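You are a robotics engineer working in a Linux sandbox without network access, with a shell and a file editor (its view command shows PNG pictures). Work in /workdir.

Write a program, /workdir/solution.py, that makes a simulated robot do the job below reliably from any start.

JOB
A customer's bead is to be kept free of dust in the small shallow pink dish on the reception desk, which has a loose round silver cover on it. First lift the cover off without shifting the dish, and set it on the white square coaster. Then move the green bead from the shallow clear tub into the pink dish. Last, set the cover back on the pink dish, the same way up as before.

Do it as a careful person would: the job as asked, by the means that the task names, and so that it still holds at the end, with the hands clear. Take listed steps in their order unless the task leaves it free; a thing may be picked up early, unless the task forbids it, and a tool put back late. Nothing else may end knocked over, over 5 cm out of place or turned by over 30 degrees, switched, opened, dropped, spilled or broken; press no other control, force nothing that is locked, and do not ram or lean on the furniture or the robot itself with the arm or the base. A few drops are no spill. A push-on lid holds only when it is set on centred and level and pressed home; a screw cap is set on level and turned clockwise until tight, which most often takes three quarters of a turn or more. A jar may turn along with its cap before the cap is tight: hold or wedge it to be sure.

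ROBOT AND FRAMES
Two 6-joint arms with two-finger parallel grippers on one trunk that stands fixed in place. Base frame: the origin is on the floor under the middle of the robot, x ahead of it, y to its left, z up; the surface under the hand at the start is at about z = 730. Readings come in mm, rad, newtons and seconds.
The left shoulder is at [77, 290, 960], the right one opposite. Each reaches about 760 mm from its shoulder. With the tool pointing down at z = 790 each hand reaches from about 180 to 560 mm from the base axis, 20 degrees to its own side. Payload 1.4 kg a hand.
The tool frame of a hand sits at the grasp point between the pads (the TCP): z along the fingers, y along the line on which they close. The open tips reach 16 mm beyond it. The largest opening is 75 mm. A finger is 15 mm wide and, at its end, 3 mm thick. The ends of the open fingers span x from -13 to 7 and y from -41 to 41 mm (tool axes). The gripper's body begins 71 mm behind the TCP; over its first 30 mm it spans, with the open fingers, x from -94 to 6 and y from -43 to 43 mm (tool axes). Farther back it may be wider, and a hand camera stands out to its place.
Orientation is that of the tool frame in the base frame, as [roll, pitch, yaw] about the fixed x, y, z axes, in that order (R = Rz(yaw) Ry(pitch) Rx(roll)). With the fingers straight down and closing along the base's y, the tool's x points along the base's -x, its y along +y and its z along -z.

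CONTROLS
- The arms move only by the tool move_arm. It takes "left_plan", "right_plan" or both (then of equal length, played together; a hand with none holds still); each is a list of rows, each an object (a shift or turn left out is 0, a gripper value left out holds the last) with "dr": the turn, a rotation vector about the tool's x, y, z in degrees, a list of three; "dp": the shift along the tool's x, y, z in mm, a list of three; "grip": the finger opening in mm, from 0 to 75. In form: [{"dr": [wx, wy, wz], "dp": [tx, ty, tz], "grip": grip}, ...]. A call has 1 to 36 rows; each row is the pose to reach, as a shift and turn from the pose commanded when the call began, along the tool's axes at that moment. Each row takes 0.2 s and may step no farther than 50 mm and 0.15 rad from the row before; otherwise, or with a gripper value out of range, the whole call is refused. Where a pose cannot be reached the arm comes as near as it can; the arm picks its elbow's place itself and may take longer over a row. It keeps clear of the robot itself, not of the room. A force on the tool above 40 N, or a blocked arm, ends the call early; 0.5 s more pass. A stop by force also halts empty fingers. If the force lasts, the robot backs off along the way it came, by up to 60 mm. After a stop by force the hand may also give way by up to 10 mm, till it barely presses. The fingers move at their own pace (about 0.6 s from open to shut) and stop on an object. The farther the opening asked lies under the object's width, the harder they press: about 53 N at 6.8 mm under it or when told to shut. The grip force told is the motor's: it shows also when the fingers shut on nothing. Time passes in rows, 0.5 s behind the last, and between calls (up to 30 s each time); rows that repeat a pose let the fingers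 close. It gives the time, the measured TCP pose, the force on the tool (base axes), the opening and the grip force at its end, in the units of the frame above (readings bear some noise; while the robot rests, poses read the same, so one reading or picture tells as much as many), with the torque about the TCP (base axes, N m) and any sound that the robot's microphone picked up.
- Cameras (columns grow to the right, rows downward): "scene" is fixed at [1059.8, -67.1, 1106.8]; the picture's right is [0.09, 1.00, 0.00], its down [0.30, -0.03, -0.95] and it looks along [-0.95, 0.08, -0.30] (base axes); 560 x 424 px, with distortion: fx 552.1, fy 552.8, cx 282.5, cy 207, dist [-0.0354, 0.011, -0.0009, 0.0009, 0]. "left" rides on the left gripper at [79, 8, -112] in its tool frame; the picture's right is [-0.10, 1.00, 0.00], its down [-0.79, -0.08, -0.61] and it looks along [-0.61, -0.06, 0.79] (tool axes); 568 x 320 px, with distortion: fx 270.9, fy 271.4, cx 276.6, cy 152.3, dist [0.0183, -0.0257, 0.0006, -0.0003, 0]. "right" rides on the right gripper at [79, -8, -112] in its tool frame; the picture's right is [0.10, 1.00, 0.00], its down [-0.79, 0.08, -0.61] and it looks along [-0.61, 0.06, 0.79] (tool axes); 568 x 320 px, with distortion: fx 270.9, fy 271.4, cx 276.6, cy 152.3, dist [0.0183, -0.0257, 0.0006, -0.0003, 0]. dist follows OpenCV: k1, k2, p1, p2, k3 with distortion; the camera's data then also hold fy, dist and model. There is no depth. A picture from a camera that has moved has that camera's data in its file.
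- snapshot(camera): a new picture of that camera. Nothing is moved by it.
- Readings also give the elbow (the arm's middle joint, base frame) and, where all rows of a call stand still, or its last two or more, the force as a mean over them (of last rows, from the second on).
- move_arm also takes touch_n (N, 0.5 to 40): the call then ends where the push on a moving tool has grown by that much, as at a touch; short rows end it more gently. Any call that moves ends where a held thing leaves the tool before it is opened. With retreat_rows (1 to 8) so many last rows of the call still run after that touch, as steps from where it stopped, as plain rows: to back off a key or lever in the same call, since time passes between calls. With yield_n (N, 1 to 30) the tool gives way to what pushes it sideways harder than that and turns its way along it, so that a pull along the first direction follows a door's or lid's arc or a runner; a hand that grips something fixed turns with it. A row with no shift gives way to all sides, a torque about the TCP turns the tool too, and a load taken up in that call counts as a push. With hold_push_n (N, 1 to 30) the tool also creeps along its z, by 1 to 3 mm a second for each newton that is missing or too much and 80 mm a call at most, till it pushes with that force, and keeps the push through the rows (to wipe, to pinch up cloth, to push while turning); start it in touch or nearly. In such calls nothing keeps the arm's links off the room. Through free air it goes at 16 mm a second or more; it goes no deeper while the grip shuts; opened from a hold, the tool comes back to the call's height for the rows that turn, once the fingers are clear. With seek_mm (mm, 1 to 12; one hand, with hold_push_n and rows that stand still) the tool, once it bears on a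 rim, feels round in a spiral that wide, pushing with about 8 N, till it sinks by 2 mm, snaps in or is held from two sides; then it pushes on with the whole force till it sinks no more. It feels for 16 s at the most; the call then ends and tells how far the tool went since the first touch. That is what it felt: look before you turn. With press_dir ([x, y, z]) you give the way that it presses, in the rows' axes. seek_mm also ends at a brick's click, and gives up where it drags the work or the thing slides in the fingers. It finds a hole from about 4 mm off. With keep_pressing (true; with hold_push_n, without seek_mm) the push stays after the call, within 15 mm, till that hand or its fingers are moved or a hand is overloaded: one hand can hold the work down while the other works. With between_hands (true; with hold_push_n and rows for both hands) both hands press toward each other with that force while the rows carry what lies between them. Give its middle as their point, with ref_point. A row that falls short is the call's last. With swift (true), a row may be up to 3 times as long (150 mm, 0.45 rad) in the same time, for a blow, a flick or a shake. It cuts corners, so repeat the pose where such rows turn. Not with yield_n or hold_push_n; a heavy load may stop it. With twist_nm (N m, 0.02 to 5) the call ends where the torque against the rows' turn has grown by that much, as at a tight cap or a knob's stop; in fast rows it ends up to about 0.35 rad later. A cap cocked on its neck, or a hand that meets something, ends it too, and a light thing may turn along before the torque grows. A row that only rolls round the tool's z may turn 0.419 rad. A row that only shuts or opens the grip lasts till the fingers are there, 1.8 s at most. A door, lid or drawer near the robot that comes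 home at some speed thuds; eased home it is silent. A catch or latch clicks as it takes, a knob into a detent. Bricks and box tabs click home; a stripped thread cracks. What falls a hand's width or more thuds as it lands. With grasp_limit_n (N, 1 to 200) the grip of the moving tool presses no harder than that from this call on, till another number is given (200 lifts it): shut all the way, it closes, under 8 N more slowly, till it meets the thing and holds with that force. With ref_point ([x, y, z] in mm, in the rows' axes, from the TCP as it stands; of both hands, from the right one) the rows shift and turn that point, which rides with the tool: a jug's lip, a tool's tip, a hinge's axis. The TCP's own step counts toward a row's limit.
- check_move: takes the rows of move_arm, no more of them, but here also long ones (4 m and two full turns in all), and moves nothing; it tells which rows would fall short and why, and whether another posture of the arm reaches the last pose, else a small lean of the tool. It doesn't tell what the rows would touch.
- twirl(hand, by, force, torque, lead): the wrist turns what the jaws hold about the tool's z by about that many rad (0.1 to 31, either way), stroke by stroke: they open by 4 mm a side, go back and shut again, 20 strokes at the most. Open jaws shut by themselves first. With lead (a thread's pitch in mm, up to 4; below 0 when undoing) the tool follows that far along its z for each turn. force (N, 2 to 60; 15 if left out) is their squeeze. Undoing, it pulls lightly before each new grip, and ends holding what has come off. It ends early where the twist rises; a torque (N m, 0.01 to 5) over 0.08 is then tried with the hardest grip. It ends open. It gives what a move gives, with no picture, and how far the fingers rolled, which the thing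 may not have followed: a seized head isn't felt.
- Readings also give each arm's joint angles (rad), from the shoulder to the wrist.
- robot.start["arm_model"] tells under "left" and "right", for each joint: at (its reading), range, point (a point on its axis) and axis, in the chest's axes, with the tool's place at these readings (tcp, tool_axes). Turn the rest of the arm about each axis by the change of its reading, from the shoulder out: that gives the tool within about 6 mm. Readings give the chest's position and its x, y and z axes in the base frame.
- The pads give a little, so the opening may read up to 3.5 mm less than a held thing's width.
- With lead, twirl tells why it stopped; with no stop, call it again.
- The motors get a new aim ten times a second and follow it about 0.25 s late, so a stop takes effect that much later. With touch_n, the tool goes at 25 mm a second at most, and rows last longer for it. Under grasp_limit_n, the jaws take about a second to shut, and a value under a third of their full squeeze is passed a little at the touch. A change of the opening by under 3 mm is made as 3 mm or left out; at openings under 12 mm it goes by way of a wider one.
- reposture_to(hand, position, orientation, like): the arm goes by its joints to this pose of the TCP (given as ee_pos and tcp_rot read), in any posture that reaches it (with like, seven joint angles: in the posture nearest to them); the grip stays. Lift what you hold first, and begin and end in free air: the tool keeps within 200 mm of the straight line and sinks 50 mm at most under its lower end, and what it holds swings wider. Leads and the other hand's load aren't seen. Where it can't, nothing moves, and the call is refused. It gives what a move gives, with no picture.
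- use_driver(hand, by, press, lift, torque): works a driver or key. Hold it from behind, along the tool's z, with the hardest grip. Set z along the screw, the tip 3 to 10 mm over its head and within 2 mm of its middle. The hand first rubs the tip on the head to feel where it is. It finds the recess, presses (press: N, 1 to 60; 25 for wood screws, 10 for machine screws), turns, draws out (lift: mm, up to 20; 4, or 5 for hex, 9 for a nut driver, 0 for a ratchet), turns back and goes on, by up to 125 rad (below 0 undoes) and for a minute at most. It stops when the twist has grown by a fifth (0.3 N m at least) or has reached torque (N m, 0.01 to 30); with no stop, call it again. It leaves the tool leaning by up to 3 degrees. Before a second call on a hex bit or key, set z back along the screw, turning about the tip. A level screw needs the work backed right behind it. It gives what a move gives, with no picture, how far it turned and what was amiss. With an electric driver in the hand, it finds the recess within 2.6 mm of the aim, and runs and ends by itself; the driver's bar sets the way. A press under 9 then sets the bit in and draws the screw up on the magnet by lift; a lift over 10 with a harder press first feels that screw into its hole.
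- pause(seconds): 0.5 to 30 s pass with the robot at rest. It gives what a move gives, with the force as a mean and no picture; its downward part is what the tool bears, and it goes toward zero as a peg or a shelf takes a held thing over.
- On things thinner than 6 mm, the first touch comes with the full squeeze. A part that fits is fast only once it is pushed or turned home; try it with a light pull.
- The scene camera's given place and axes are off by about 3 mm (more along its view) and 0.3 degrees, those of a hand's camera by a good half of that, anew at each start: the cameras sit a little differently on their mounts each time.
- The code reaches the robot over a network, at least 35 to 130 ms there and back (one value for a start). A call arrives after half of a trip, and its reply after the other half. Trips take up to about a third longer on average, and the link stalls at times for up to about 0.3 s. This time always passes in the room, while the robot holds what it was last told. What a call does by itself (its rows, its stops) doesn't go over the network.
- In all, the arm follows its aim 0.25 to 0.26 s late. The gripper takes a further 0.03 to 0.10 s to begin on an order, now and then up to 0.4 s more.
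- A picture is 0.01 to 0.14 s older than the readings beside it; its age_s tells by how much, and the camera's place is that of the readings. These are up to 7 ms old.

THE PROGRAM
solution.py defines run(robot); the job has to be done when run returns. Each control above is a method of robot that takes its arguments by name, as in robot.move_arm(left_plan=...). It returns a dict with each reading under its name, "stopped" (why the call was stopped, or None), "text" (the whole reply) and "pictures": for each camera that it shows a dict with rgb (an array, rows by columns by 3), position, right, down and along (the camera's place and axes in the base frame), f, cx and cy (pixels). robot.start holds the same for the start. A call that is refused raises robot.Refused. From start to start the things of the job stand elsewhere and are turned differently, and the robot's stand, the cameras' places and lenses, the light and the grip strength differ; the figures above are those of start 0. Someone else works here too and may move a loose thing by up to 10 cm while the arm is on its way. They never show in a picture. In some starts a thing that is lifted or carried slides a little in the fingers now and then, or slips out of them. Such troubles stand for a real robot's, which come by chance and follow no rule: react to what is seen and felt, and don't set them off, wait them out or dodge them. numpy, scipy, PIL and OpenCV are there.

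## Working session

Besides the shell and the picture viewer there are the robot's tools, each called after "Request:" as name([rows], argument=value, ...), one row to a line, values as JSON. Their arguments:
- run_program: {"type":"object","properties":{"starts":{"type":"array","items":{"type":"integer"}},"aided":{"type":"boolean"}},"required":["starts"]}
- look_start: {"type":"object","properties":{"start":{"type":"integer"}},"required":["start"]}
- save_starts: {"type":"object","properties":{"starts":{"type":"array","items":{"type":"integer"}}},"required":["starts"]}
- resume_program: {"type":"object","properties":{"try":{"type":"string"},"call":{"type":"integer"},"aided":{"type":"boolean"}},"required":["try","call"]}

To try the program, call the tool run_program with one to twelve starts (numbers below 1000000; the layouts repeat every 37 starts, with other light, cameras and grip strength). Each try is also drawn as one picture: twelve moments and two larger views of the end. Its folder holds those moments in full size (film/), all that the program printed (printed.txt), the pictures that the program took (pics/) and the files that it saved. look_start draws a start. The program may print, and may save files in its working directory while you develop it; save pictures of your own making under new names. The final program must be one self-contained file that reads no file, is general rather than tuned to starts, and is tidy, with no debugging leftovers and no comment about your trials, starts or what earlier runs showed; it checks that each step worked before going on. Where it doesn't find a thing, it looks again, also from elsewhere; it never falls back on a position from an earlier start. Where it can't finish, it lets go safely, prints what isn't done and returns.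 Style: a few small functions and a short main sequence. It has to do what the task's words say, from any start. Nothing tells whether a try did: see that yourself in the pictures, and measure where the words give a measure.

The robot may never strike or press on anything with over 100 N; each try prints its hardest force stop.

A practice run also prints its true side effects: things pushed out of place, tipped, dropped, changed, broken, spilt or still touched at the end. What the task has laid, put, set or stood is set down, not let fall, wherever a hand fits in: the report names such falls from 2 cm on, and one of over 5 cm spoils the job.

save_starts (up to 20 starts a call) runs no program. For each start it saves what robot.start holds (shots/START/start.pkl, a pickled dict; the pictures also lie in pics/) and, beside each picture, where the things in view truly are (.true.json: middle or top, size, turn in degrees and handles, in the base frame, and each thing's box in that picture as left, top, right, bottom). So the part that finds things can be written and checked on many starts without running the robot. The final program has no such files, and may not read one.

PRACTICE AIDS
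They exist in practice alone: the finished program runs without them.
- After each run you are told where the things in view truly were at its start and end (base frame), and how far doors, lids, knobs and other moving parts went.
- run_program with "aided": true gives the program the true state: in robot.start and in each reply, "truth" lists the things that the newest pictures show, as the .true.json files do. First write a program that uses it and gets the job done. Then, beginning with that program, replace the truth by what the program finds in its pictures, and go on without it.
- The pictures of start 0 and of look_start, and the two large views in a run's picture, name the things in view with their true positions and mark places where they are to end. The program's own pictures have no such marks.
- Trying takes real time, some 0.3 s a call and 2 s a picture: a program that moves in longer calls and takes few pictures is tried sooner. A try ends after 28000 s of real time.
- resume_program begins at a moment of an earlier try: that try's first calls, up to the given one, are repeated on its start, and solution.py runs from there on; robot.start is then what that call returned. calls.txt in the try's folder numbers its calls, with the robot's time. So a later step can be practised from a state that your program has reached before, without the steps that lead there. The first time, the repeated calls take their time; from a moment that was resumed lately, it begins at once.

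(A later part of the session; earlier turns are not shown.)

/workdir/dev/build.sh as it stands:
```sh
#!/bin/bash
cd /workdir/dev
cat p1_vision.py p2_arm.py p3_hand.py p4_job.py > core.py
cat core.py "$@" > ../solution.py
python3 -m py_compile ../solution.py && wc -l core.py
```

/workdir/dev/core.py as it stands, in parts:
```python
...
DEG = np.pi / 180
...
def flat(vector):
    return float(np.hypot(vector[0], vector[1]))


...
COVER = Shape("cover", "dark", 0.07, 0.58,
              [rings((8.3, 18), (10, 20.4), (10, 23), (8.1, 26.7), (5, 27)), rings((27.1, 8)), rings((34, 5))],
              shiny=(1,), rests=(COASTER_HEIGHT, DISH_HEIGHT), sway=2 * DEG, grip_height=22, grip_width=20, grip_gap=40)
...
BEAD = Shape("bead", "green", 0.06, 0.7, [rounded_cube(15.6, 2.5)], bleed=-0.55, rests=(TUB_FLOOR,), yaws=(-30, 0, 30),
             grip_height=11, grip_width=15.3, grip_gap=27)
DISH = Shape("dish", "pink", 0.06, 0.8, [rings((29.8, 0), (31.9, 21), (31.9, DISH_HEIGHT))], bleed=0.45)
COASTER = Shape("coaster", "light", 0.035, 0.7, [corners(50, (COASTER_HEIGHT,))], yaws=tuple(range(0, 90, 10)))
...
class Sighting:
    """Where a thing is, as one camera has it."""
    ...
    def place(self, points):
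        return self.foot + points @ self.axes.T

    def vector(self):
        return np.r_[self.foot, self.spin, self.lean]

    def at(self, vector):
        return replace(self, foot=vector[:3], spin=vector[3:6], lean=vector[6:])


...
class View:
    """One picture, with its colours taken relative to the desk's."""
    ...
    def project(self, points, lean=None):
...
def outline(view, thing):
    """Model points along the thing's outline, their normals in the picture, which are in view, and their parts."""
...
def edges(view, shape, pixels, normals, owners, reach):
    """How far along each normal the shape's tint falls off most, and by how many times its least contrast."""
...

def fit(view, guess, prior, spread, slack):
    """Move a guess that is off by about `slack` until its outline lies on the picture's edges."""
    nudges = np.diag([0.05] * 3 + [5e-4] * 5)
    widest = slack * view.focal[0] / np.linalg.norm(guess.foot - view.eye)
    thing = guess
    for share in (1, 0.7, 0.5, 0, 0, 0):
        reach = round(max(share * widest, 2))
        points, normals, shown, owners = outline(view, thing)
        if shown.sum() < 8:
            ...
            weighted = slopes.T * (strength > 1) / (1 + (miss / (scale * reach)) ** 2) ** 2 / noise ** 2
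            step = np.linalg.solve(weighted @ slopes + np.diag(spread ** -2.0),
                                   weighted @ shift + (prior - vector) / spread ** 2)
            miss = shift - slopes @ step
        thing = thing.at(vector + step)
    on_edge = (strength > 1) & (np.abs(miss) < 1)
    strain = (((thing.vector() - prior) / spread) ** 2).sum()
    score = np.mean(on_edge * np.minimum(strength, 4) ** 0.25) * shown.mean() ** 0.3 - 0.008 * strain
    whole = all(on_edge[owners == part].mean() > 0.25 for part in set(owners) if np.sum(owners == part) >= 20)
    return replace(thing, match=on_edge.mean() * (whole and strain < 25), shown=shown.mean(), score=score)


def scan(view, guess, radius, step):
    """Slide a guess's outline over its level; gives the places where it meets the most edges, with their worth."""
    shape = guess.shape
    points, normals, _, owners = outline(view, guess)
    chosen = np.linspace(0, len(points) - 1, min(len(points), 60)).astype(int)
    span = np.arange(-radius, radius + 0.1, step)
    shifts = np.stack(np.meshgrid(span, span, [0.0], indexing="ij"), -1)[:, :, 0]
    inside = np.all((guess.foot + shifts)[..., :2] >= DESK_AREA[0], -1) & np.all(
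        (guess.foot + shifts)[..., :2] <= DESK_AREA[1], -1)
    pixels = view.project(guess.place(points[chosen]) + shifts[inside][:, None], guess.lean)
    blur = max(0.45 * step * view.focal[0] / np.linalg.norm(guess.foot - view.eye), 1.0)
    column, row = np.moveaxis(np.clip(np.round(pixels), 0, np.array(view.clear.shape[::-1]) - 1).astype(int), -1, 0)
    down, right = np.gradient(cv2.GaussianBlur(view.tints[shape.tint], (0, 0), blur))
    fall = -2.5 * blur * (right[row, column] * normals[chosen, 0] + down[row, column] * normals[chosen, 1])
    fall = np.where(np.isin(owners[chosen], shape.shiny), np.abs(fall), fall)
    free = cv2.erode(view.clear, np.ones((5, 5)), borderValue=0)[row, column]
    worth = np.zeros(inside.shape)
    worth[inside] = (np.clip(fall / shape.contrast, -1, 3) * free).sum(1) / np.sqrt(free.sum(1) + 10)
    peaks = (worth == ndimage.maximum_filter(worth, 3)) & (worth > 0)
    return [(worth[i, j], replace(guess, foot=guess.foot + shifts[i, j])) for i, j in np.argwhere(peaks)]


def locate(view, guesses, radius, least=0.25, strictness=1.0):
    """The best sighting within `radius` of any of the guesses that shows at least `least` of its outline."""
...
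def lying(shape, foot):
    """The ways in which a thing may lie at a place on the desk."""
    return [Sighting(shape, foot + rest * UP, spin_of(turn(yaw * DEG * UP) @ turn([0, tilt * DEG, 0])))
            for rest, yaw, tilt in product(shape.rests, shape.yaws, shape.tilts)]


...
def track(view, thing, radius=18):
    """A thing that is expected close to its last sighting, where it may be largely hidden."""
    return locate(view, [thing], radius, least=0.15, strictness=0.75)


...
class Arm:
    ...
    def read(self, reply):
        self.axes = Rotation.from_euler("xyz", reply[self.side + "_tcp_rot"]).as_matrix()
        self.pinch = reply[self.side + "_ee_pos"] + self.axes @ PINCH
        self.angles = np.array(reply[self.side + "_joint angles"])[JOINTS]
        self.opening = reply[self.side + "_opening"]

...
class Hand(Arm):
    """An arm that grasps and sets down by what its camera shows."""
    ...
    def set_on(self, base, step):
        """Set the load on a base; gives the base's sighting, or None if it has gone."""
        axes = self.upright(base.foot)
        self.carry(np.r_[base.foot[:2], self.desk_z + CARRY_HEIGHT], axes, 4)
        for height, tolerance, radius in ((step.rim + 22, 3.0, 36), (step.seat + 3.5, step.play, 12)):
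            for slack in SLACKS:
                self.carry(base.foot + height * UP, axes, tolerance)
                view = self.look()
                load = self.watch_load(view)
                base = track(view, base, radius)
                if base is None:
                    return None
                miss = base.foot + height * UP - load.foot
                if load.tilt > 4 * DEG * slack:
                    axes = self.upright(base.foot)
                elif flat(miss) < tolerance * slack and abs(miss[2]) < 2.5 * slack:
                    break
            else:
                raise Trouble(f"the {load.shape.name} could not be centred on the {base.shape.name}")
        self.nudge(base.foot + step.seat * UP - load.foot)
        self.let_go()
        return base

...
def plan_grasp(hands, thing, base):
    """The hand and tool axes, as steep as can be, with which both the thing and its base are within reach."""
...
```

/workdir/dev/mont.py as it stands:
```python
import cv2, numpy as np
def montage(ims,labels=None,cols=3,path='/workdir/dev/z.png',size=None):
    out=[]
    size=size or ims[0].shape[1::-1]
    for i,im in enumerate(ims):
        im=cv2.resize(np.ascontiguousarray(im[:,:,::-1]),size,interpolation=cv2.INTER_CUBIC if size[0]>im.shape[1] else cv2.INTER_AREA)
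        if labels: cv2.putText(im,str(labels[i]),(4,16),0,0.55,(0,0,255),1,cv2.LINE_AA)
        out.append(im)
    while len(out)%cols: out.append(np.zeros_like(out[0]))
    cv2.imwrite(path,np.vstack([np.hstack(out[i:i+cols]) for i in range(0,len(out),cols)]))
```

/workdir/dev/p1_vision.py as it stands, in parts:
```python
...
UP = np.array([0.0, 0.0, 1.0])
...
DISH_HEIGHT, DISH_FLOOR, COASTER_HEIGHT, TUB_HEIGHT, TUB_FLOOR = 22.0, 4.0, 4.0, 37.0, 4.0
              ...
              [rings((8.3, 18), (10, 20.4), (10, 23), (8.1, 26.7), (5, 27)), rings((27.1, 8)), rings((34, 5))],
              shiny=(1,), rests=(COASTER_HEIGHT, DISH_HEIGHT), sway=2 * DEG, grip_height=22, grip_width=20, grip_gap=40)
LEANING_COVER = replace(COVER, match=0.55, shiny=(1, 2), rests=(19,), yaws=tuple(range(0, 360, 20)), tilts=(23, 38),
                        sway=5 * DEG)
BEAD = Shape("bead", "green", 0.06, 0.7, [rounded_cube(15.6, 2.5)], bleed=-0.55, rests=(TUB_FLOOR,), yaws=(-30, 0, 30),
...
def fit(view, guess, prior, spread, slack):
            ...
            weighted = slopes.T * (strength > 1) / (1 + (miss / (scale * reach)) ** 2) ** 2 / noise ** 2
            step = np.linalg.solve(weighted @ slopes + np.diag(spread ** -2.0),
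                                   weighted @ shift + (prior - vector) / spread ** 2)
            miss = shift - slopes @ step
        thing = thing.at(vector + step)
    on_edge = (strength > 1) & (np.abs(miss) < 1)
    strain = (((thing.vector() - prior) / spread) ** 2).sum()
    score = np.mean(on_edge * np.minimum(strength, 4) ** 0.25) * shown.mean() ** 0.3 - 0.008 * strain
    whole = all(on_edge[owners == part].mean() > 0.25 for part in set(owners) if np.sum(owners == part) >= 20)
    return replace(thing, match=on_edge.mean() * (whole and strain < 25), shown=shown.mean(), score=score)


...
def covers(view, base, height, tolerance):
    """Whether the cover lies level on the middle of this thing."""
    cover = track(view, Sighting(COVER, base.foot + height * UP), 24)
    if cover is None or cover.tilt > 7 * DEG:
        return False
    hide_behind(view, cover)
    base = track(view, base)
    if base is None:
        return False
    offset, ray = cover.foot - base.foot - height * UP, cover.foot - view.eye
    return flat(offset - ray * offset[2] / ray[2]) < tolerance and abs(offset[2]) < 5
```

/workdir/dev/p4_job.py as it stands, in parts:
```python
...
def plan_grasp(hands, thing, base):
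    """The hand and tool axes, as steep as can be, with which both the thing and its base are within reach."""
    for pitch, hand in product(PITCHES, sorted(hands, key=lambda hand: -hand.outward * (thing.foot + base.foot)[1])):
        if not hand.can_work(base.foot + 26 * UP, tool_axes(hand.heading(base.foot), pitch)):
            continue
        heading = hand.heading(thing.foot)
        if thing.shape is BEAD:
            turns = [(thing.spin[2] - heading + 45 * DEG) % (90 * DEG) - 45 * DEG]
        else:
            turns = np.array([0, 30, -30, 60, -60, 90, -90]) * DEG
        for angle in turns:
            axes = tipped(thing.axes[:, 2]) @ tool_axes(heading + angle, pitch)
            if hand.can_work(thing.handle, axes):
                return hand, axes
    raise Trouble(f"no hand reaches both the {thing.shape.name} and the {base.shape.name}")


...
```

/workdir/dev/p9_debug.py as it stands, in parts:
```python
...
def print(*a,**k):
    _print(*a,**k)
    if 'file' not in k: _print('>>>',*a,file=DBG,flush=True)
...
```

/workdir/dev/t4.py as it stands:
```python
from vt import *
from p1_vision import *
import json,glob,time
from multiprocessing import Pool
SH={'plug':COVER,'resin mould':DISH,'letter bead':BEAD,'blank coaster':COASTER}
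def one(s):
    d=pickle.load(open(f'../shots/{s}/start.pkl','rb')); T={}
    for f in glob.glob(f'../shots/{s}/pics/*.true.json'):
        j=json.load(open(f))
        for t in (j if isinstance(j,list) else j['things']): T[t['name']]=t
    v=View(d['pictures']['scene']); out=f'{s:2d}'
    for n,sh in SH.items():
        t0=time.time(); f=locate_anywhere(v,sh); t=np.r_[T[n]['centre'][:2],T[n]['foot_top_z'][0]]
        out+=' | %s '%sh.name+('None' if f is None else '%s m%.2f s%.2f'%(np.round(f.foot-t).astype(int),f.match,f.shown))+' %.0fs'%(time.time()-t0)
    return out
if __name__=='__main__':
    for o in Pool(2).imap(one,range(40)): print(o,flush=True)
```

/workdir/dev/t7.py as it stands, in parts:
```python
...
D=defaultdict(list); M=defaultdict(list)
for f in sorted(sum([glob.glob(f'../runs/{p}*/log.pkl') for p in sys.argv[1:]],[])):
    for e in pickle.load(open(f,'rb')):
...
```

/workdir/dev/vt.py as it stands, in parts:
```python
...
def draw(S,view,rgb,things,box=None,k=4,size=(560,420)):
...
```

```bash
cd /workdir/dev; cat vt.py | head -40; cat t18.py | head -50; grep -n -B3 -A2 "cover is not in its place" ../runs/016_start17/debug.txt | cut -c1-150; python3 t7.py 014 015 016
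```

```text
import pickle,sys,numpy as np,cv2
from mont import montage
np.set_printoptions(precision=1,suppress=True,linewidth=200)
def draw(S,view,rgb,things,box=None,k=4,size=(560,420)):
    if box is None:
        px=np.vstack([view.project(t.place(np.vstack(t.shape.parts)),t.lean) for t in things]); c=(px.min(0)+px.max(0))/2
        w=max(np.ptp(px[:,0]),np.ptp(px[:,1])*size[0]/size[1])*1.25+8
        box=(c[0]-w/2,c[1]-w/2*size[1]/size[0],w)
    k=size[0]/box[2]
    M=np.array([[k,0,-k*box[0]],[0,k,-k*box[1]]])
    im=rgb.copy(); im[view.clear==0]=(im[view.clear==0]*.8+[0,0,50]).astype(np.uint8)
    im=cv2.warpAffine(im,M,size,flags=cv2.INTER_CUBIC)
    for t in things:
        p,n,s,_=S.outline(view,t); q=view.project(t.place(p),t.lean)
        for a,ok in zip((q-box[:2])*k,s): cv2.circle(im,(int(round(a[0])),int(round(a[1]))),1,(255,0,0) if ok else (0,160,255),-1)
    return im
import pickle,glob,time,sys,numpy as np,cv2
import core as S
from core import *
from vt import draw
from mont import montage
from multiprocessing import Pool
CZ={0:761,2:760,4:761,9:763,12:761,18:758,27:760,33:757}
def job(a):
    st,k=a
    e=pickle.load(open(f'../runs/013_start{st}/log.pkl','rb'))[-5:][k]
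    t=e['truth']['cover']; w=(t[:3]-e['truth']['dish'][:3])*[1,1,0]; w/=flat(w); n=np.cos(t[4]*DEG)*UP+np.sin(t[4]*DEG)*w
    foot=np.r_[t[:2],CZ[st]]-13.5*n
    v=View(e['pic'],*e['args']); v.clear=np.unpackbits(e['clear'])[:v.clear.size].reshape(v.clear.shape)
    t0=time.time(); out=[]
    for shape in(COVER,LEANING_COVER):
        f=locate(v,lying(shape,np.r_[foot[:2]+[8,-5],v.desk_z]),42,least=0.6)
        out.append(f)
    txt=f'{st:2d} {k} t{time.time()-t0:.1f} foot z {foot[2]:.0f} '
    for f in out:
        txt+=' | none'.ljust(62) if f is None else (' | m%.2f sc%.2f err %s ang %.0f'%(f.match,f.score,f.handle-foot-22*n,np.arccos(f.axes[:,2]@n)/DEG)).ljust(62)
    f=out[1] or Sighting(COVER,foot,np.cross(UP,n))
    return txt,draw(S,v,e['pic']['rgb'],[f],size=(190,190))
if __name__=='__main__':
    R=Pool(4).map(job,[(st,k) for st in CZ for k in range(5)])
    for t,_ in R: print(t)
    montage([im for _,im in R],[t[:4] for t,_ in R],cols=10)
215-  #133 snapshot left
216-    cover: none (r24)
217-    covers False
218:>>> While setting the cover on the coaster: the cover is not in its place.
219-  #133 rise [498.  180.9 829.2] 74.5
220-  #134 rise [ 290.2 -250.2  931. ] 74.8
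('cover', 'coaster', 'near') 99 dist,out,side,z,ray,tied-out mean [155.9   0.1  -0.1  -0.1   0.1  -0. ] sd [2.2 0.4 0.4 0.5 0.5 0.6]
('cover', 'coaster', 'far') 43 dist,out,side,z,ray,tied-out mean [240.6  -1.6  -0.6  -0.1  -1.   -1.7] sd [3.2 1.6 1.1 0.8 1.6 1. ]
('bead', 'dish', 'near') 59 dist,out,side,z,ray,tied-out mean [151.3  -1.5  -0.1   2.1  -2.5   1.2] sd [2.5 1.3 0.4 1.2 1.8 0.6]
('cover', 'dish', 'near') 69 dist,out,side,z,ray,tied-out mean [154.8  -0.7   0.    0.1  -0.6  -0.6] sd [2.4 0.5 0.4 0.6 0.7 0.7]
('cover', 'dish', 'far') 24 dist,out,side,z,ray,tied-out mean [227.9  -0.4  -0.1  -0.4   0.1  -0.8] sd [2.6 1.  0.5 0.6 1.  0.8]
('bead', 8) 59 [ 52.6  53.3  56.2  61.1 100. ]
('bead', 18) 116 [ 56.1  79.9  91.1  97.2 100. ]
('bead', 42) 36 [ 88.   88.3  92.   96.2 100. ]
('bead', 60) 11 [ 70.8  70.8  79.2 100.  100. ]
('coaster', 12) 37 [ 99. 100. 100. 100. 100.]
('coaster', 18) 43 [ 99.3 100.  100.  100.  100. ]
('coaster', 36) 62 [ 98.6 100.  100.  100.  100. ]
('coaster', 42) 36 [ 77.4  84.8 100.  100.  100. ]
('coaster', 60) 6 [100. 100. 100. 100. 100.]
('cover', 8) 168 [61.3 66.7 72.9 77.9 96.9]
('cover', 18) 210 [54.  60.5 69.2 73.4 85.6]
('cover', 24) 67 [44.2 69.5 73.4 76.5 91.4]
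('cover', 42) 72 [58.2 63.1 72.1 74.9 88.2]
('cover', 60) 14 [58.3 58.9 61.1 65.  85.7]
('dish', 12) 57 [100. 100. 100. 100. 100.]
('dish', 18) 90 [100. 100. 100. 100. 100.]
('dish', 36) 75 [100. 100. 100. 100. 100.]
('dish', 42) 33 [100. 100. 100. 100. 100.]
('dish', 60) 14 [100. 100. 100. 100. 100.]
```

```bash
cd /workdir/dev; cat > t19.py <<'EOF'
import pickle,sys,numpy as np
import core as S
from core import *
from vt import draw
from mont import montage
L=pickle.load(open('../runs/016_start17/log.pkl','rb'))
ims=[];lab=[]
for n in (133,):
    e=[e for e in L if e['n']==n][0]
    v=View(e['pic'],*e['args']); v.clear=np.unpackbits(e['fits'][0]['clear'])[:v.clear.size].reshape(v.clear.shape)
    g=Sighting(COVER,np.zeros(3)).at(e['fits'][0]['guess']); print(g.vector(),v.lean/DEG,v.desk_z,e['truth']['cover'])
    _fit=S.fit; F=[]
    def spy(view,guess,prior,spread,slack):
        f=_fit(view,guess,prior,spread,slack); F.append(f)
        p,nn,sh,ow=outline(view,f); p,nn,ow=p[sh],nn[sh],ow[sh]
        shift,st=edges(view,f.shape,view.project(f.place(p),f.lean),nn,ow,2); on=(st>1)&(abs(shift)<1)
        print(guess.foot,'->',f.foot,f.spin/DEG,'m%.2f sc%.2f'%(f.match,f.score),[(int((ow==k).sum()),round(on[ow==k].mean(),2)) for k in set(ow)],'strain',(((f.vector()-prior)/spread)**2).round(0))
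        return f
    S.fit=spy; track(v,g,24); S.fit=_fit
    for f in sorted(F,key=lambda f:-f.score)[:3]: ims.append(draw(S,v,e['pic']['rgb'],[f],size=(400,300))); lab.append('%.2f'%f.score)
montage(ims,lab,cols=3)
EOF
python3 t19.py; cat mont.py | head -20
```

```text
[544.3 168.1 733.7   0.    0.    0.    0.    0. ] [0.9 0. ] 729.5292006228824 [542. 171. 734. -65.   0. 747.]
[540.3 170.1 733.7] -> [541.4 169.7 733.3] [ 1.  -1.3 -1.4] m0.00 sc0.93 [(24, np.float64(0.21)), (53, np.float64(0.72)), (74, np.float64(0.81))] strain [0. 0. 0. 0. 0. 0. 0. 0.]
[538.3 172.1 737.7] -> [541.4 169.7 733.4] [ 1.  -1.1  1.4] m0.00 sc0.94 [(24, np.float64(0.17)), (53, np.float64(0.72)), (74, np.float64(0.82))] strain [0. 0. 0. 0. 0. 0. 0. 0.]
[540.3 170.1 735.7] -> [541.7 169.6 732.9] [ 0.9 -1.4 -9.1] m0.00 sc0.97 [(24, np.float64(0.25)), (53, np.float64(0.68)), (74, np.float64(0.89))] strain [0. 0. 0. 0. 0. 0. 0. 0.]
[542.3 170.1 731.7] -> [541.7 169.7 733. ] [ 0.9 -1.3 -0.2] m0.00 sc0.96 [(24, np.float64(0.21)), (54, np.float64(0.69)), (74, np.float64(0.89))] strain [0. 0. 0. 0. 0. 0. 0. 0.]
[546.3 168.1 729.7] -> [541.6 169.7 733.1] [ 0.9 -1.3 -0.2] m0.00 sc0.98 [(24, np.float64(0.21)), (54, np.float64(0.69)), (74, np.float64(0.86))] strain [0. 0. 0. 0. 0. 0. 0. 0.]
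[546.3 162.1 729.7] -> [549.3 160.5 728.4] [  2.3   1.2 -38.8] m0.38 sc0.45 [(24, np.float64(0.29)), (48, np.float64(0.35)), (65, np.float64(0.45))] strain [0. 0. 3. 1. 0. 0. 1. 0.]
[542.3 164.1 735.7] -> [549.4 160.6 728.6] [  2.4   0.8 -32.5] m0.38 sc0.46 [(24, np.float64(0.29)), (48, np.float64(0.35)), (65, np.float64(0.43))] strain [0. 0. 3. 1. 0. 0. 1. 0.]
[544.3 178.1 733.7] -> [544.3 176.8 733.5] [-0.8  0.6  7.4] m0.00 sc0.34 [(24, np.float64(0.08)), (52, np.float64(0.38)), (74, np.float64(0.23))] strain [0. 0. 0. 0. 0. 0. 0. 0.]
[542.3 164.1 733.7] -> [549.3 160.4 728.5] [ 2.7 -0.1 20. ] m0.40 sc0.48 [(24, np.float64(0.38)), (48, np.float64(0.38)), (64, np.float64(0.44))] strain [0. 0. 3. 2. 0. 0. 1. 0.]
import cv2, numpy as np
def montage(ims,labels=None,cols=3,path='/workdir/dev/z.png',size=None):
    out=[]
    size=size or ims[0].shape[1::-1]
    for i,im in enumerate(ims):
        im=cv2.resize(np.ascontiguousarray(im[:,:,::-1]),size,interpolation=cv2.INTER_CUBIC if size[0]>im.shape[1] else cv2.INTER_AREA)
        if labels: cv2.putText(im,str(labels[i]),(4,16),0,0.55,(0,0,255),1,cv2.LINE_AA)
        out.append(im)
    while len(out)%cols: out.append(np.zeros_like(out[0]))
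    cv2.imwrite(path,np.vstack([np.hstack(out[i:i+cols]) for i in range(0,len(out),cols)]))
```

View /workdir/dev/z.png

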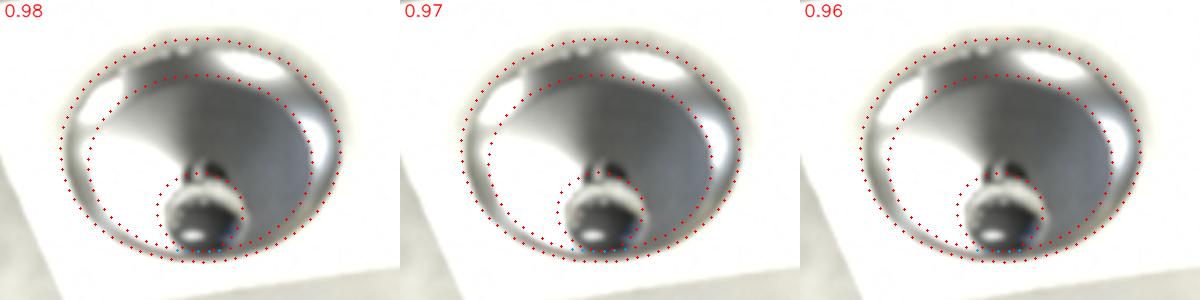

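```bash
cd /workdir/dev; cat > t20.py <<'EOF'
"""replay all logged cover locates with variants; per-part shares of the best fit"""
import pickle,sys,glob,numpy as np
import core as S
from core import *
from multiprocessing import Pool
np.set_printoptions(precision=2,suppress=True,linewidth=200)
src=open('core.py').read()
import re
code=src[src.index('def fit('):src.index('def scan(')].replace("whole = all(","whole = True; parts=[on_edge[owners == part].mean() if np.sum(owners == part) >= 20 else np.nan for part in range(3)]; _ = all(").replace("return replace(thing, match=on_edge.mean() * (whole and strain < 25), shown=shown.mean(), score=score)","out=replace(thing, match=on_edge.mean() * (whole and strain < 25), shown=shown.mean(), score=score); out.parts=parts; return out")
exec(code,S.__dict__)
VAR={'s1':replace(COVER,match=.3),'s01':replace(COVER,shiny=(0,1),match=.3)}
def job(f):
    R=[]
    for e in pickle.load(open(f,'rb')):
        if not e['args']: continue
        seen=set()
        for x in e['fits']:
            if x['name']!='cover' or x['radius'] in seen or x['radius']==60 or 'clear' not in x: continue
            seen.add(x['radius'])
            g=x['guess']
            if np.hypot(*g[3:5])>12*DEG: continue
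            v=View(e['pic'],*e['args']); v.clear=np.unpackbits(x['clear'])[:v.clear.size].reshape(v.clear.shape)
            r=dict(f=f,n=e['n'],radius=x['radius'],truth=e['truth'],guess=g,eye=v.eye,other={y['name']:y['fit'] for y in e['fits'] if y['name']!='cover'})
            for k,sh in VAR.items():
                gs=lying(sh,np.r_[g[:2],v.desk_z]) if x['radius']==42 else [Sighting(sh,g[:3],g[3:6])]
                o=locate(v,gs,x['radius'],least=.15)
                r[k]=None if o is None else dict(v=o.vector(),m=o.match,parts=o.parts,score=o.score,tilt=o.tilt)
            R.append(r)
    return R
if __name__=='__main__':
    F=sorted(sum([glob.glob(f'../runs/{p}*/log.pkl') for p in sys.argv[1:]],[]))
    R=sum(Pool(2).map(job,F),[]); pickle.dump(R,open('t20.pkl','wb')); print(len(R))
EOF
time python3 t20.py 014 015 016
cat > t21.py <<'EOF'
import pickle,numpy as np
np.set_printoptions(precision=2,suppress=True,linewidth=200)
R=pickle.load(open('t20.pkl','rb'))
for k in('s1','s01'):
  print('==',k)
  for rad in(8,18,24,42):
    T=[];Fa=[];rel=[]
    for r in R:
        if r['radius']!=rad: continue
        t=r['truth']['cover']; o=r[k]
        there=np.hypot(*(t[:2]-r['guess'][:2]))<rad+14 and t[4]<8
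        if there:
            T.append([0,0,0,0] if o is None else [o['m'],*o['parts']])
            for n,b in r['other'].items():
                if o and b is not None and n in('dish','coaster'): rel.append((o['v'][:3]-t[:3])-(b[:3]-r['truth'][n][:3]))
        elif o: Fa.append([o['m'],*o['parts'],t[4]])
    T=np.array(T); print('r',rad,len(T),'true m/knob/in/out min',np.nanmin(T,0),'5%',np.nanpercentile(T,5,axis=0),'med',np.nanmedian(T,0), 'rel sd',np.std(rel,0) if rel else '')
    for x in sorted(Fa,reverse=True)[:7]: print('     false',np.array(x))
EOF
python3 t21.py
```

```text
570
== s1
r 8 168 true m/knob/in/out min [0.61 0.45 0.6  0.5 ] 5% [0.67 0.6  0.72 0.54] med [0.78 0.73 0.87 0.74] rel sd [0.5  0.49 0.56]
r 18 195 true m/knob/in/out min [0.54 0.29 0.52 0.3 ] 5% [0.6  0.43 0.66 0.44] med [0.73 0.67 0.88 0.67] rel sd 
r 24 69 true m/knob/in/out min [0.64 0.17 0.49 0.49] 5% [0.7  0.25 0.67 0.54] med [0.77 0.56 0.83 0.85] rel sd [1.11 0.67 0.5 ]
     false [0.44 0.38 0.86 0.15 0.  ]
     false [0.44 0.44 0.81 0.15 0.  ]
     false [0.44 0.5  0.76 0.18 0.  ]
     false [0.44 0.46 0.67 0.25 0.  ]
     false [0.44 0.46 0.82 0.13 0.  ]
     false [0.43 0.22 0.64 0.33 0.  ]
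     false [0.43 0.46 0.78 0.15 0.  ]
r 42 67 true m/knob/in/out min [0.62 0.21 0.5  0.33] 5% [0.64 0.29 0.61 0.5 ] med [0.75 0.67 0.87 0.66] rel sd 
     false [ 0.44  0.12  0.6   0.43 21.  ]
     false [ 0.43  0.25  0.26  0.64 35.  ]
     false [ 0.39  0.29  0.41  0.43 39.  ]
     false [ 0.38  0.08  0.6   0.32 23.  ]
     false [ 0.35  0.25  0.1   0.6  37.  ]
== s01
r 8 168 true m/knob/in/out min [0.59 0.52 0.57 0.49] 5% [0.67 0.62 0.71 0.53] med [0.78 0.74 0.86 0.74] rel sd [0.5  0.49 0.57]
r 18 195 true m/knob/in/out min [0.54 0.33 0.34 0.29] 5% [0.62 0.61 0.64 0.43] med [0.75 0.74 0.88 0.67] rel sd 
r 24 69 true m/knob/in/out min [0.66 0.29 0.62 0.49] 5% [0.71 0.33 0.66 0.53] med [0.77 0.62 0.85 0.83] rel sd [1.11 0.64 0.55]
     false [0.45 0.42 0.86 0.15 0.  ]
     false [0.45 0.3  0.58 0.39 0.  ]
     false [0.44 0.5  0.76 0.18 0.  ]
     false [0.44 0.46 0.8  0.16 0.  ]
     false [0.44 0.44 0.81 0.15 0.  ]
     false [0.44 0.46 0.67 0.25 0.  ]
     false [0.43 0.46 0.78 0.15 0.  ]
r 42 67 true m/knob/in/out min [0.64 0.29 0.59 0.33] 5% [0.67 0.42 0.69 0.52] med [0.76 0.75 0.9  0.65] rel sd 
     false [ 0.43  0.29  0.24  0.64 35.  ]
     false [ 0.43  0.42  0.41  0.44 39.  ]
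     false [ 0.43  0.19  0.53  0.42 21.  ]
     false [ 0.41  0.2   0.58  0.36 23.  ]
     false [ 0.39  0.46  0.07  0.62 37.  ]
real	1m32.508s
user	3m1.101s
sys	0m0.479s
```

```bash
cd /workdir/dev; python3 - <<'EOF'
s=open('p1_vision.py').read()
s=s.replace("shiny=(1,), rests=(COASTER_HEIGHT, DISH_HEIGHT), sway=2 * DEG, grip_height=22, grip_width=20, grip_gap=40)","shiny=(0, 1), rests=(COASTER_HEIGHT, DISH_HEIGHT), sway=2 * DEG,\n              grip_height=22, grip_width=20, grip_gap=40)")
s=s.replace("LEANING_COVER = replace(COVER, match=0.55, shiny=(1, 2), rests=(19,), yaws=tuple(range(0, 360, 20)), tilts=(23, 38),\n                        sway=5 * DEG)","LEANING_COVER = replace(COVER, shiny=(0, 1, 2), rests=(19,), sway=5 * DEG,\n                        yaws=tuple(range(0, 360, 20)), tilts=(23, 38))")
s=s.replace("on_edge[owners == part].mean() > 0.25","on_edge[owners == part].mean() > 0.2")
s=s.replace("cover = track(view, Sighting(COVER, base.foot + height * UP), 24)","cover = locate(view, [Sighting(COVER, base.foot + height * UP)], 24)")
open('p1_vision.py','w').write(s)
EOF
./build.sh; time python3 t18.py; python3 t4.py | cut -d'|' -f1,2
```

```text
802 core.py
 0 0 t2.5 foot z 751  | none                                                        | m0.84 sc1.10 err [ 5.  -1.8  0.2] ang 4                    
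 0 1 t2.0 foot z 751  | none                                                        | m0.91 sc1.27 err [ 3.  -3.9 -5.7] ang 3                    
 0 2 t3.1 foot z 751  | none                                                        | m0.69 sc0.85 err [-1.8  3.5 -4. ] ang 7                    
 0 3 t2.6 foot z 751  | none                                                        | m0.89 sc1.20 err [ 2.1 -3.1 -2.1] ang 2                    
 0 4 t3.0 foot z 751  | none                                                        | m0.63 sc0.76 err [ 0.5 -0.3 -1.6] ang 5                    
 2 0 t2.3 foot z 749  | none                                                        | m0.92 sc1.21 err [-3.6 -1.5  0.2] ang 3                    
 2 1 t2.3 foot z 749  | none                                                        | m0.78 sc1.07 err [10.  -6.4 -0.5] ang 3                    
 2 2 t2.9 foot z 749  | none                                                        | m0.69 sc0.85 err [11.2  0.4 -1.6] ang 2                    
 2 3 t2.6 foot z 749  | none                                                        | m0.83 sc1.12 err [ 2.5 -5.4  0.7] ang 3                    
 2 4 t3.8 foot z 749  | none                                                        | none                                                       
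 4 0 t2.3 foot z 750  | none                                                        | m0.79 sc1.03 err [-1.2 -3.9 -0.5] ang 1                    
 4 1 t2.4 foot z 750  | none                                                        | m0.81 sc1.11 err [-2.8 -8.7 -4.4] ang 2                    
 4 2 t3.2 foot z 750  | none                                                        | m0.59 sc0.70 err [ 6.5 14.9  4. ] ang 2                    
 4 3 t2.5 foot z 750  | none                                                        | m0.78 sc1.05 err [ 2.4 -4.8 -0.6] ang 2                    
 4 4 t3.6 foot z 750  | none                                                        | none                                                       
 9 0 t2.3 foot z 753  | none                                                        | m0.73 sc0.94 err [-2.5 -2.1 -2.2] ang 4                    
 9 1 t2.2 foot z 753  | none                                                        | m0.81 sc1.06 err [-2.6 -8.1  0.6] ang 2                    
 9 2 t3.3 foot z 753  | none                                                        | m0.66 sc0.83 err [-9.9 -0.6 -5.5] ang 5                    
 9 3 t2.5 foot z 753  | none                                                        | m0.78 sc1.04 err [ 2.8 -7.3  1.4] ang 1                    
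 9 4 t3.5 foot z 753  | none                                                        | m0.77 sc0.94 err [-0.8 -3.8 -4. ] ang 2                    
12 0 t2.5 foot z 751  | none                                                        | m0.80 sc1.09 err [-1.3 -4.9 -2. ] ang 3                    
12 1 t2.2 foot z 751  | none                                                        | m0.75 sc0.94 err [ 1.9 -0.3 -2.3] ang 2                    
12 2 t3.1 foot z 751  | none                                                        | m0.89 sc1.11 err [29.7 28.7 -0.8] ang 3                    
12 3 t2.5 foot z 751  | none                                                        | m0.70 sc0.89 err [ 3.  -5.5 -1.9] ang 3                    
12 4 t3.5 foot z 751  | none                                                        | m0.77 sc0.92 err [ 5.3 13.1  2.3] ang 3                    
18 0 t2.2 foot z 746  | none                                                        | m0.87 sc1.11 err [ 0.5 -1.2  1.5] ang 1                    
18 1 t2.3 foot z 746  | none                                                        | m0.71 sc0.83 err [ 3.6  8.  -8.5] ang 5                    
18 2 t3.3 foot z 746  | none                                                        | none                                                       
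18 3 t2.5 foot z 746  | none                                                        | m0.88 sc1.19 err [ 0.   8.5 -7.2] ang 2                    
18 4 t3.3 foot z 746  | none                                                        | m0.60 sc0.71 err [-2.4 19.3 12.5] ang 2                    
27 0 t2.3 foot z 748  | none                                                        | m0.88 sc1.20 err [-2.7 -2.8  1.6] ang 0                    
27 1 t3.0 foot z 748  | none                                                        | m0.79 sc1.02 err [  2.1 -15.6   2.2] ang 5                 
27 2 t2.2 foot z 748  | none                                                        | m0.79 sc1.01 err [-2.7 14.5  3.2] ang 2                    
27 3 t3.5 foot z 748  | none                                                        | m0.73 sc0.96 err [  0.7 -10.6   2.6] ang 2                 
27 4 t2.5 foot z 748  | none                                                        | m0.72 sc0.87 err [0.3 9.2 1.8] ang 2                       
33 0 t2.2 foot z 745  | none                                                        | m0.75 sc0.98 err [ 9.3 -5.6  4.6] ang 3                    
33 1 t2.0 foot z 745  | none                                                        | m0.86 sc1.16 err [-3.2 -5.6  0.9] ang 1                    
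33 2 t1.5 foot z 745  | none                                                        | m0.71 sc0.87 err [ 1.9 -0.2  0.2] ang 4                    
33 3 t1.2 foot z 745  | none                                                        | m0.87 sc1.19 err [ 1.4 -4.1  0.7] ang 0                    
33 4 t2.5 foot z 745  | none                                                        | m0.71 sc0.87 err [ 4.9 -3.4 -1.7] ang 4                    
 0 | cover [ 6 -1  1] m0.81 s0.79 1s 
 1 | cover [ 7 -3  0] m0.79 s0.82 1s 
 2 | cover [0 0 1] m0.77 s0.78 1s 
 3 | cover [-31  -4 -16] m0.83 s0.78 1s 
 4 | cover [ 3 -2  2] m0.79 s0.79 1s 
 5 | cover [2 2 0] m0.76 s0.78 1s 
 6 | cover [4 2 0] m0.86 s0.79 1s 
 7 | cover [4 0 1] m0.78 s0.80 1s 
 8 | cover [-1 -1  1] m0.78 s0.78 1s 
 9 | cover [2 1 0] m0.72 s0.79 1s 
10 | cover [10  5  0] m0.79 s0.78 1s 
11 | cover [ 0 -8  0] m0.72 s0.80 1s 
12 | cover [ 5 -4  0] m0.82 s0.79 1s 
13 | cover [-19   5 -15] m0.73 s0.80 1s 
14 | cover [-1 -3  0] m0.76 s0.79 1s 
15 | cover [4 3 2] m0.73 s0.79 1s 
16 | cover [12 -3  1] m0.78 s0.79 1s 
17 | cover [-5  0  2] m0.80 s0.80 1s 
18 | cover [ -9 -18 -16] m0.69 s0.82 1s 
19 | cover [ 0 -2  1] m0.81 s0.80 1s 
20 | cover [-5  0  1] m0.78 s0.80 1s 
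21 | cover [-4  0  0] m0.73 s0.81 1s 
22 | cover [ -8  -7 -17] m0.69 s0.89 1s 
23 | cover [-17  -8 -17] m0.77 s0.81 1s 
24 | cover [ 2 -1  2] m0.75 s0.78 1s 
25 | cover [3 1 1] m0.78 s0.81 1s 
26 | cover [3 4 1] m0.81 s0.82 1s 
27 | cover [ 2 -1  2] m0.82 s0.79 1s 
28 | cover [ 8 -1  1] m0.81 s0.81 1s 
29 | cover [7 2 1] m0.80 s0.79 1s 
30 | cover [-2 -3  1] m0.84 s0.79 1s 
31 | cover [-11 -24 -18] m0.70 s0.81 1s 
32 | cover [ -5   5 -16] m0.80 s0.96 1s 
33 | cover [-20  18 -18] m0.70 s0.80 1s 
34 | cover [0 0 0] m0.70 s0.96 1s 
35 | cover [ 5 -3  2] m0.74 s0.79 1s 
36 | cover [-3  2  0] m0.75 s0.79 1s 
37 | cover [ 1 -2  0] m0.79 s0.78 1s 
38 | cover [-6 -1  2] m0.79 s0.80 1s 
39 | cover [5 0 2] m0.78 s0.79 1s 
real	0m29.015s
user	0m54.432s
sys	0m0.757s
```

```bash
cd /workdir/dev; python3 - <<'EOF'
s=open('p3_hand.py').read()
s=s.replace("abs(miss[2]) < 2.5 * slack","abs(miss[2]) < 2 * tolerance * slack")
open('p3_hand.py','w').write(s)
EOF
./build.sh p9_debug.py; cat > t22.py <<'EOF'
import pickle,json,glob,numpy as np
from core import *
from multiprocessing import Pool
np.set_printoptions(precision=0,suppress=True)
class R:
    def __init__(s,st): s.start=st
def one(s):
    d=pickle.load(open(f'../shots/{s}/start.pkl','rb')); T={}
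    for f in glob.glob(f'../shots/{s}/pics/*.true.json'):
        j=json.load(open(f))
        for t in (j if isinstance(j,list) else j['things']): T[t['name']]=np.r_[t['centre'][:2],730.]
    H=[Hand(R(d),k,{}) for k in('left','right')]
    out=[];n=0
    for which in('dish','coaster'):
      for dist in (70,100):
        for a in np.arange(0,360,30)*DEG:
            P=dict(dish=T['resin mould'].copy(),coaster=T['blank coaster'].copy(),bead=T['letter bead'])
            P[which][:2]+=dist*np.array([np.cos(a),np.sin(a)])
            if flat(P['dish']-P['coaster'])<88 or flat(P[which]-P['bead'])<85: continue
            n+=1
            D=Sighting(DISH,P['dish']); C=Sighting(COASTER,P['coaster'])
            for name,th,b in(('uncover',Sighting(COVER,T['resin mould']+22*UP),C),('fill',Sighting(BEAD,P['bead']+4*UP),D),('close',Sighting(COVER,P['coaster']+4*UP),D)):
                try: plan_grasp(H,th,b)
                except Trouble: out.append(f"{s} {which} {dist} {P[which][:2]} {name}")
    return n,out
if __name__=='__main__':
    Rr=Pool(2).map(one,range(37)); print(sum(r[0] for r in Rr),sum(len(r[1]) for r in Rr))
    from collections import Counter
    print(Counter((o.split()[1],o.split()[2],o.split()[-1]) for r in Rr for o in r[1]))
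    for r in Rr: 
        if r[1]: print(' ; '.join(r[1])[:400])
EOF
time python3 t22.py
```

```text
802 core.py
1576 9
Counter({('dish', '100', 'fill'): 7, ('dish', '100', 'close'): 2})
2 dish 100 [587.  90.] fill
7 dish 100 [587.  90.] fill
9 dish 100 [650. -10.] fill ; 9 dish 100 [650. -10.] close ; 9 dish 100 [637.  40.] fill ; 9 dish 100 [637. -60.] close
11 dish 100 [587.  90.] fill
13 dish 100 [587.  90.] fill
21 dish 100 [587.  90.] fill
real	0m39.918s
user	1m17.186s
sys	0m0.124s
```

```bash
cd /workdir/dev; cp p4_job.py /tmp/p4.bak; python3 - <<'EOF'
s=open('p4_job.py').read()
s=s.replace("""            turns = [(thing.spin[2] - heading + 45 * DEG) % (90 * DEG) - 45 * DEG]
""","""            turns = sorted((thing.spin[2] - heading) % (90 * DEG) - np.array([0, 90]) * DEG, key=abs)
""")
open('p4_job.py','w').write(s)
EOF
./build.sh p9_debug.py; python3 t22.py
```

```text
802 core.py
1576 9
Counter({('dish', '100', 'fill'): 7, ('dish', '100', 'close'): 2})
2 dish 100 [587.  90.] fill
7 dish 100 [587.  90.] fill
9 dish 100 [650. -10.] fill ; 9 dish 100 [650. -10.] close ; 9 dish 100 [637.  40.] fill ; 9 dish 100 [637. -60.] close
11 dish 100 [587.  90.] fill
13 dish 100 [587.  90.] fill
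21 dish 100 [587.  90.] fill
```

```bash
cd /workdir/dev; cp /tmp/p4.bak p4_job.py; ./build.sh p9_debug.py
```

```text
802 core.py
```

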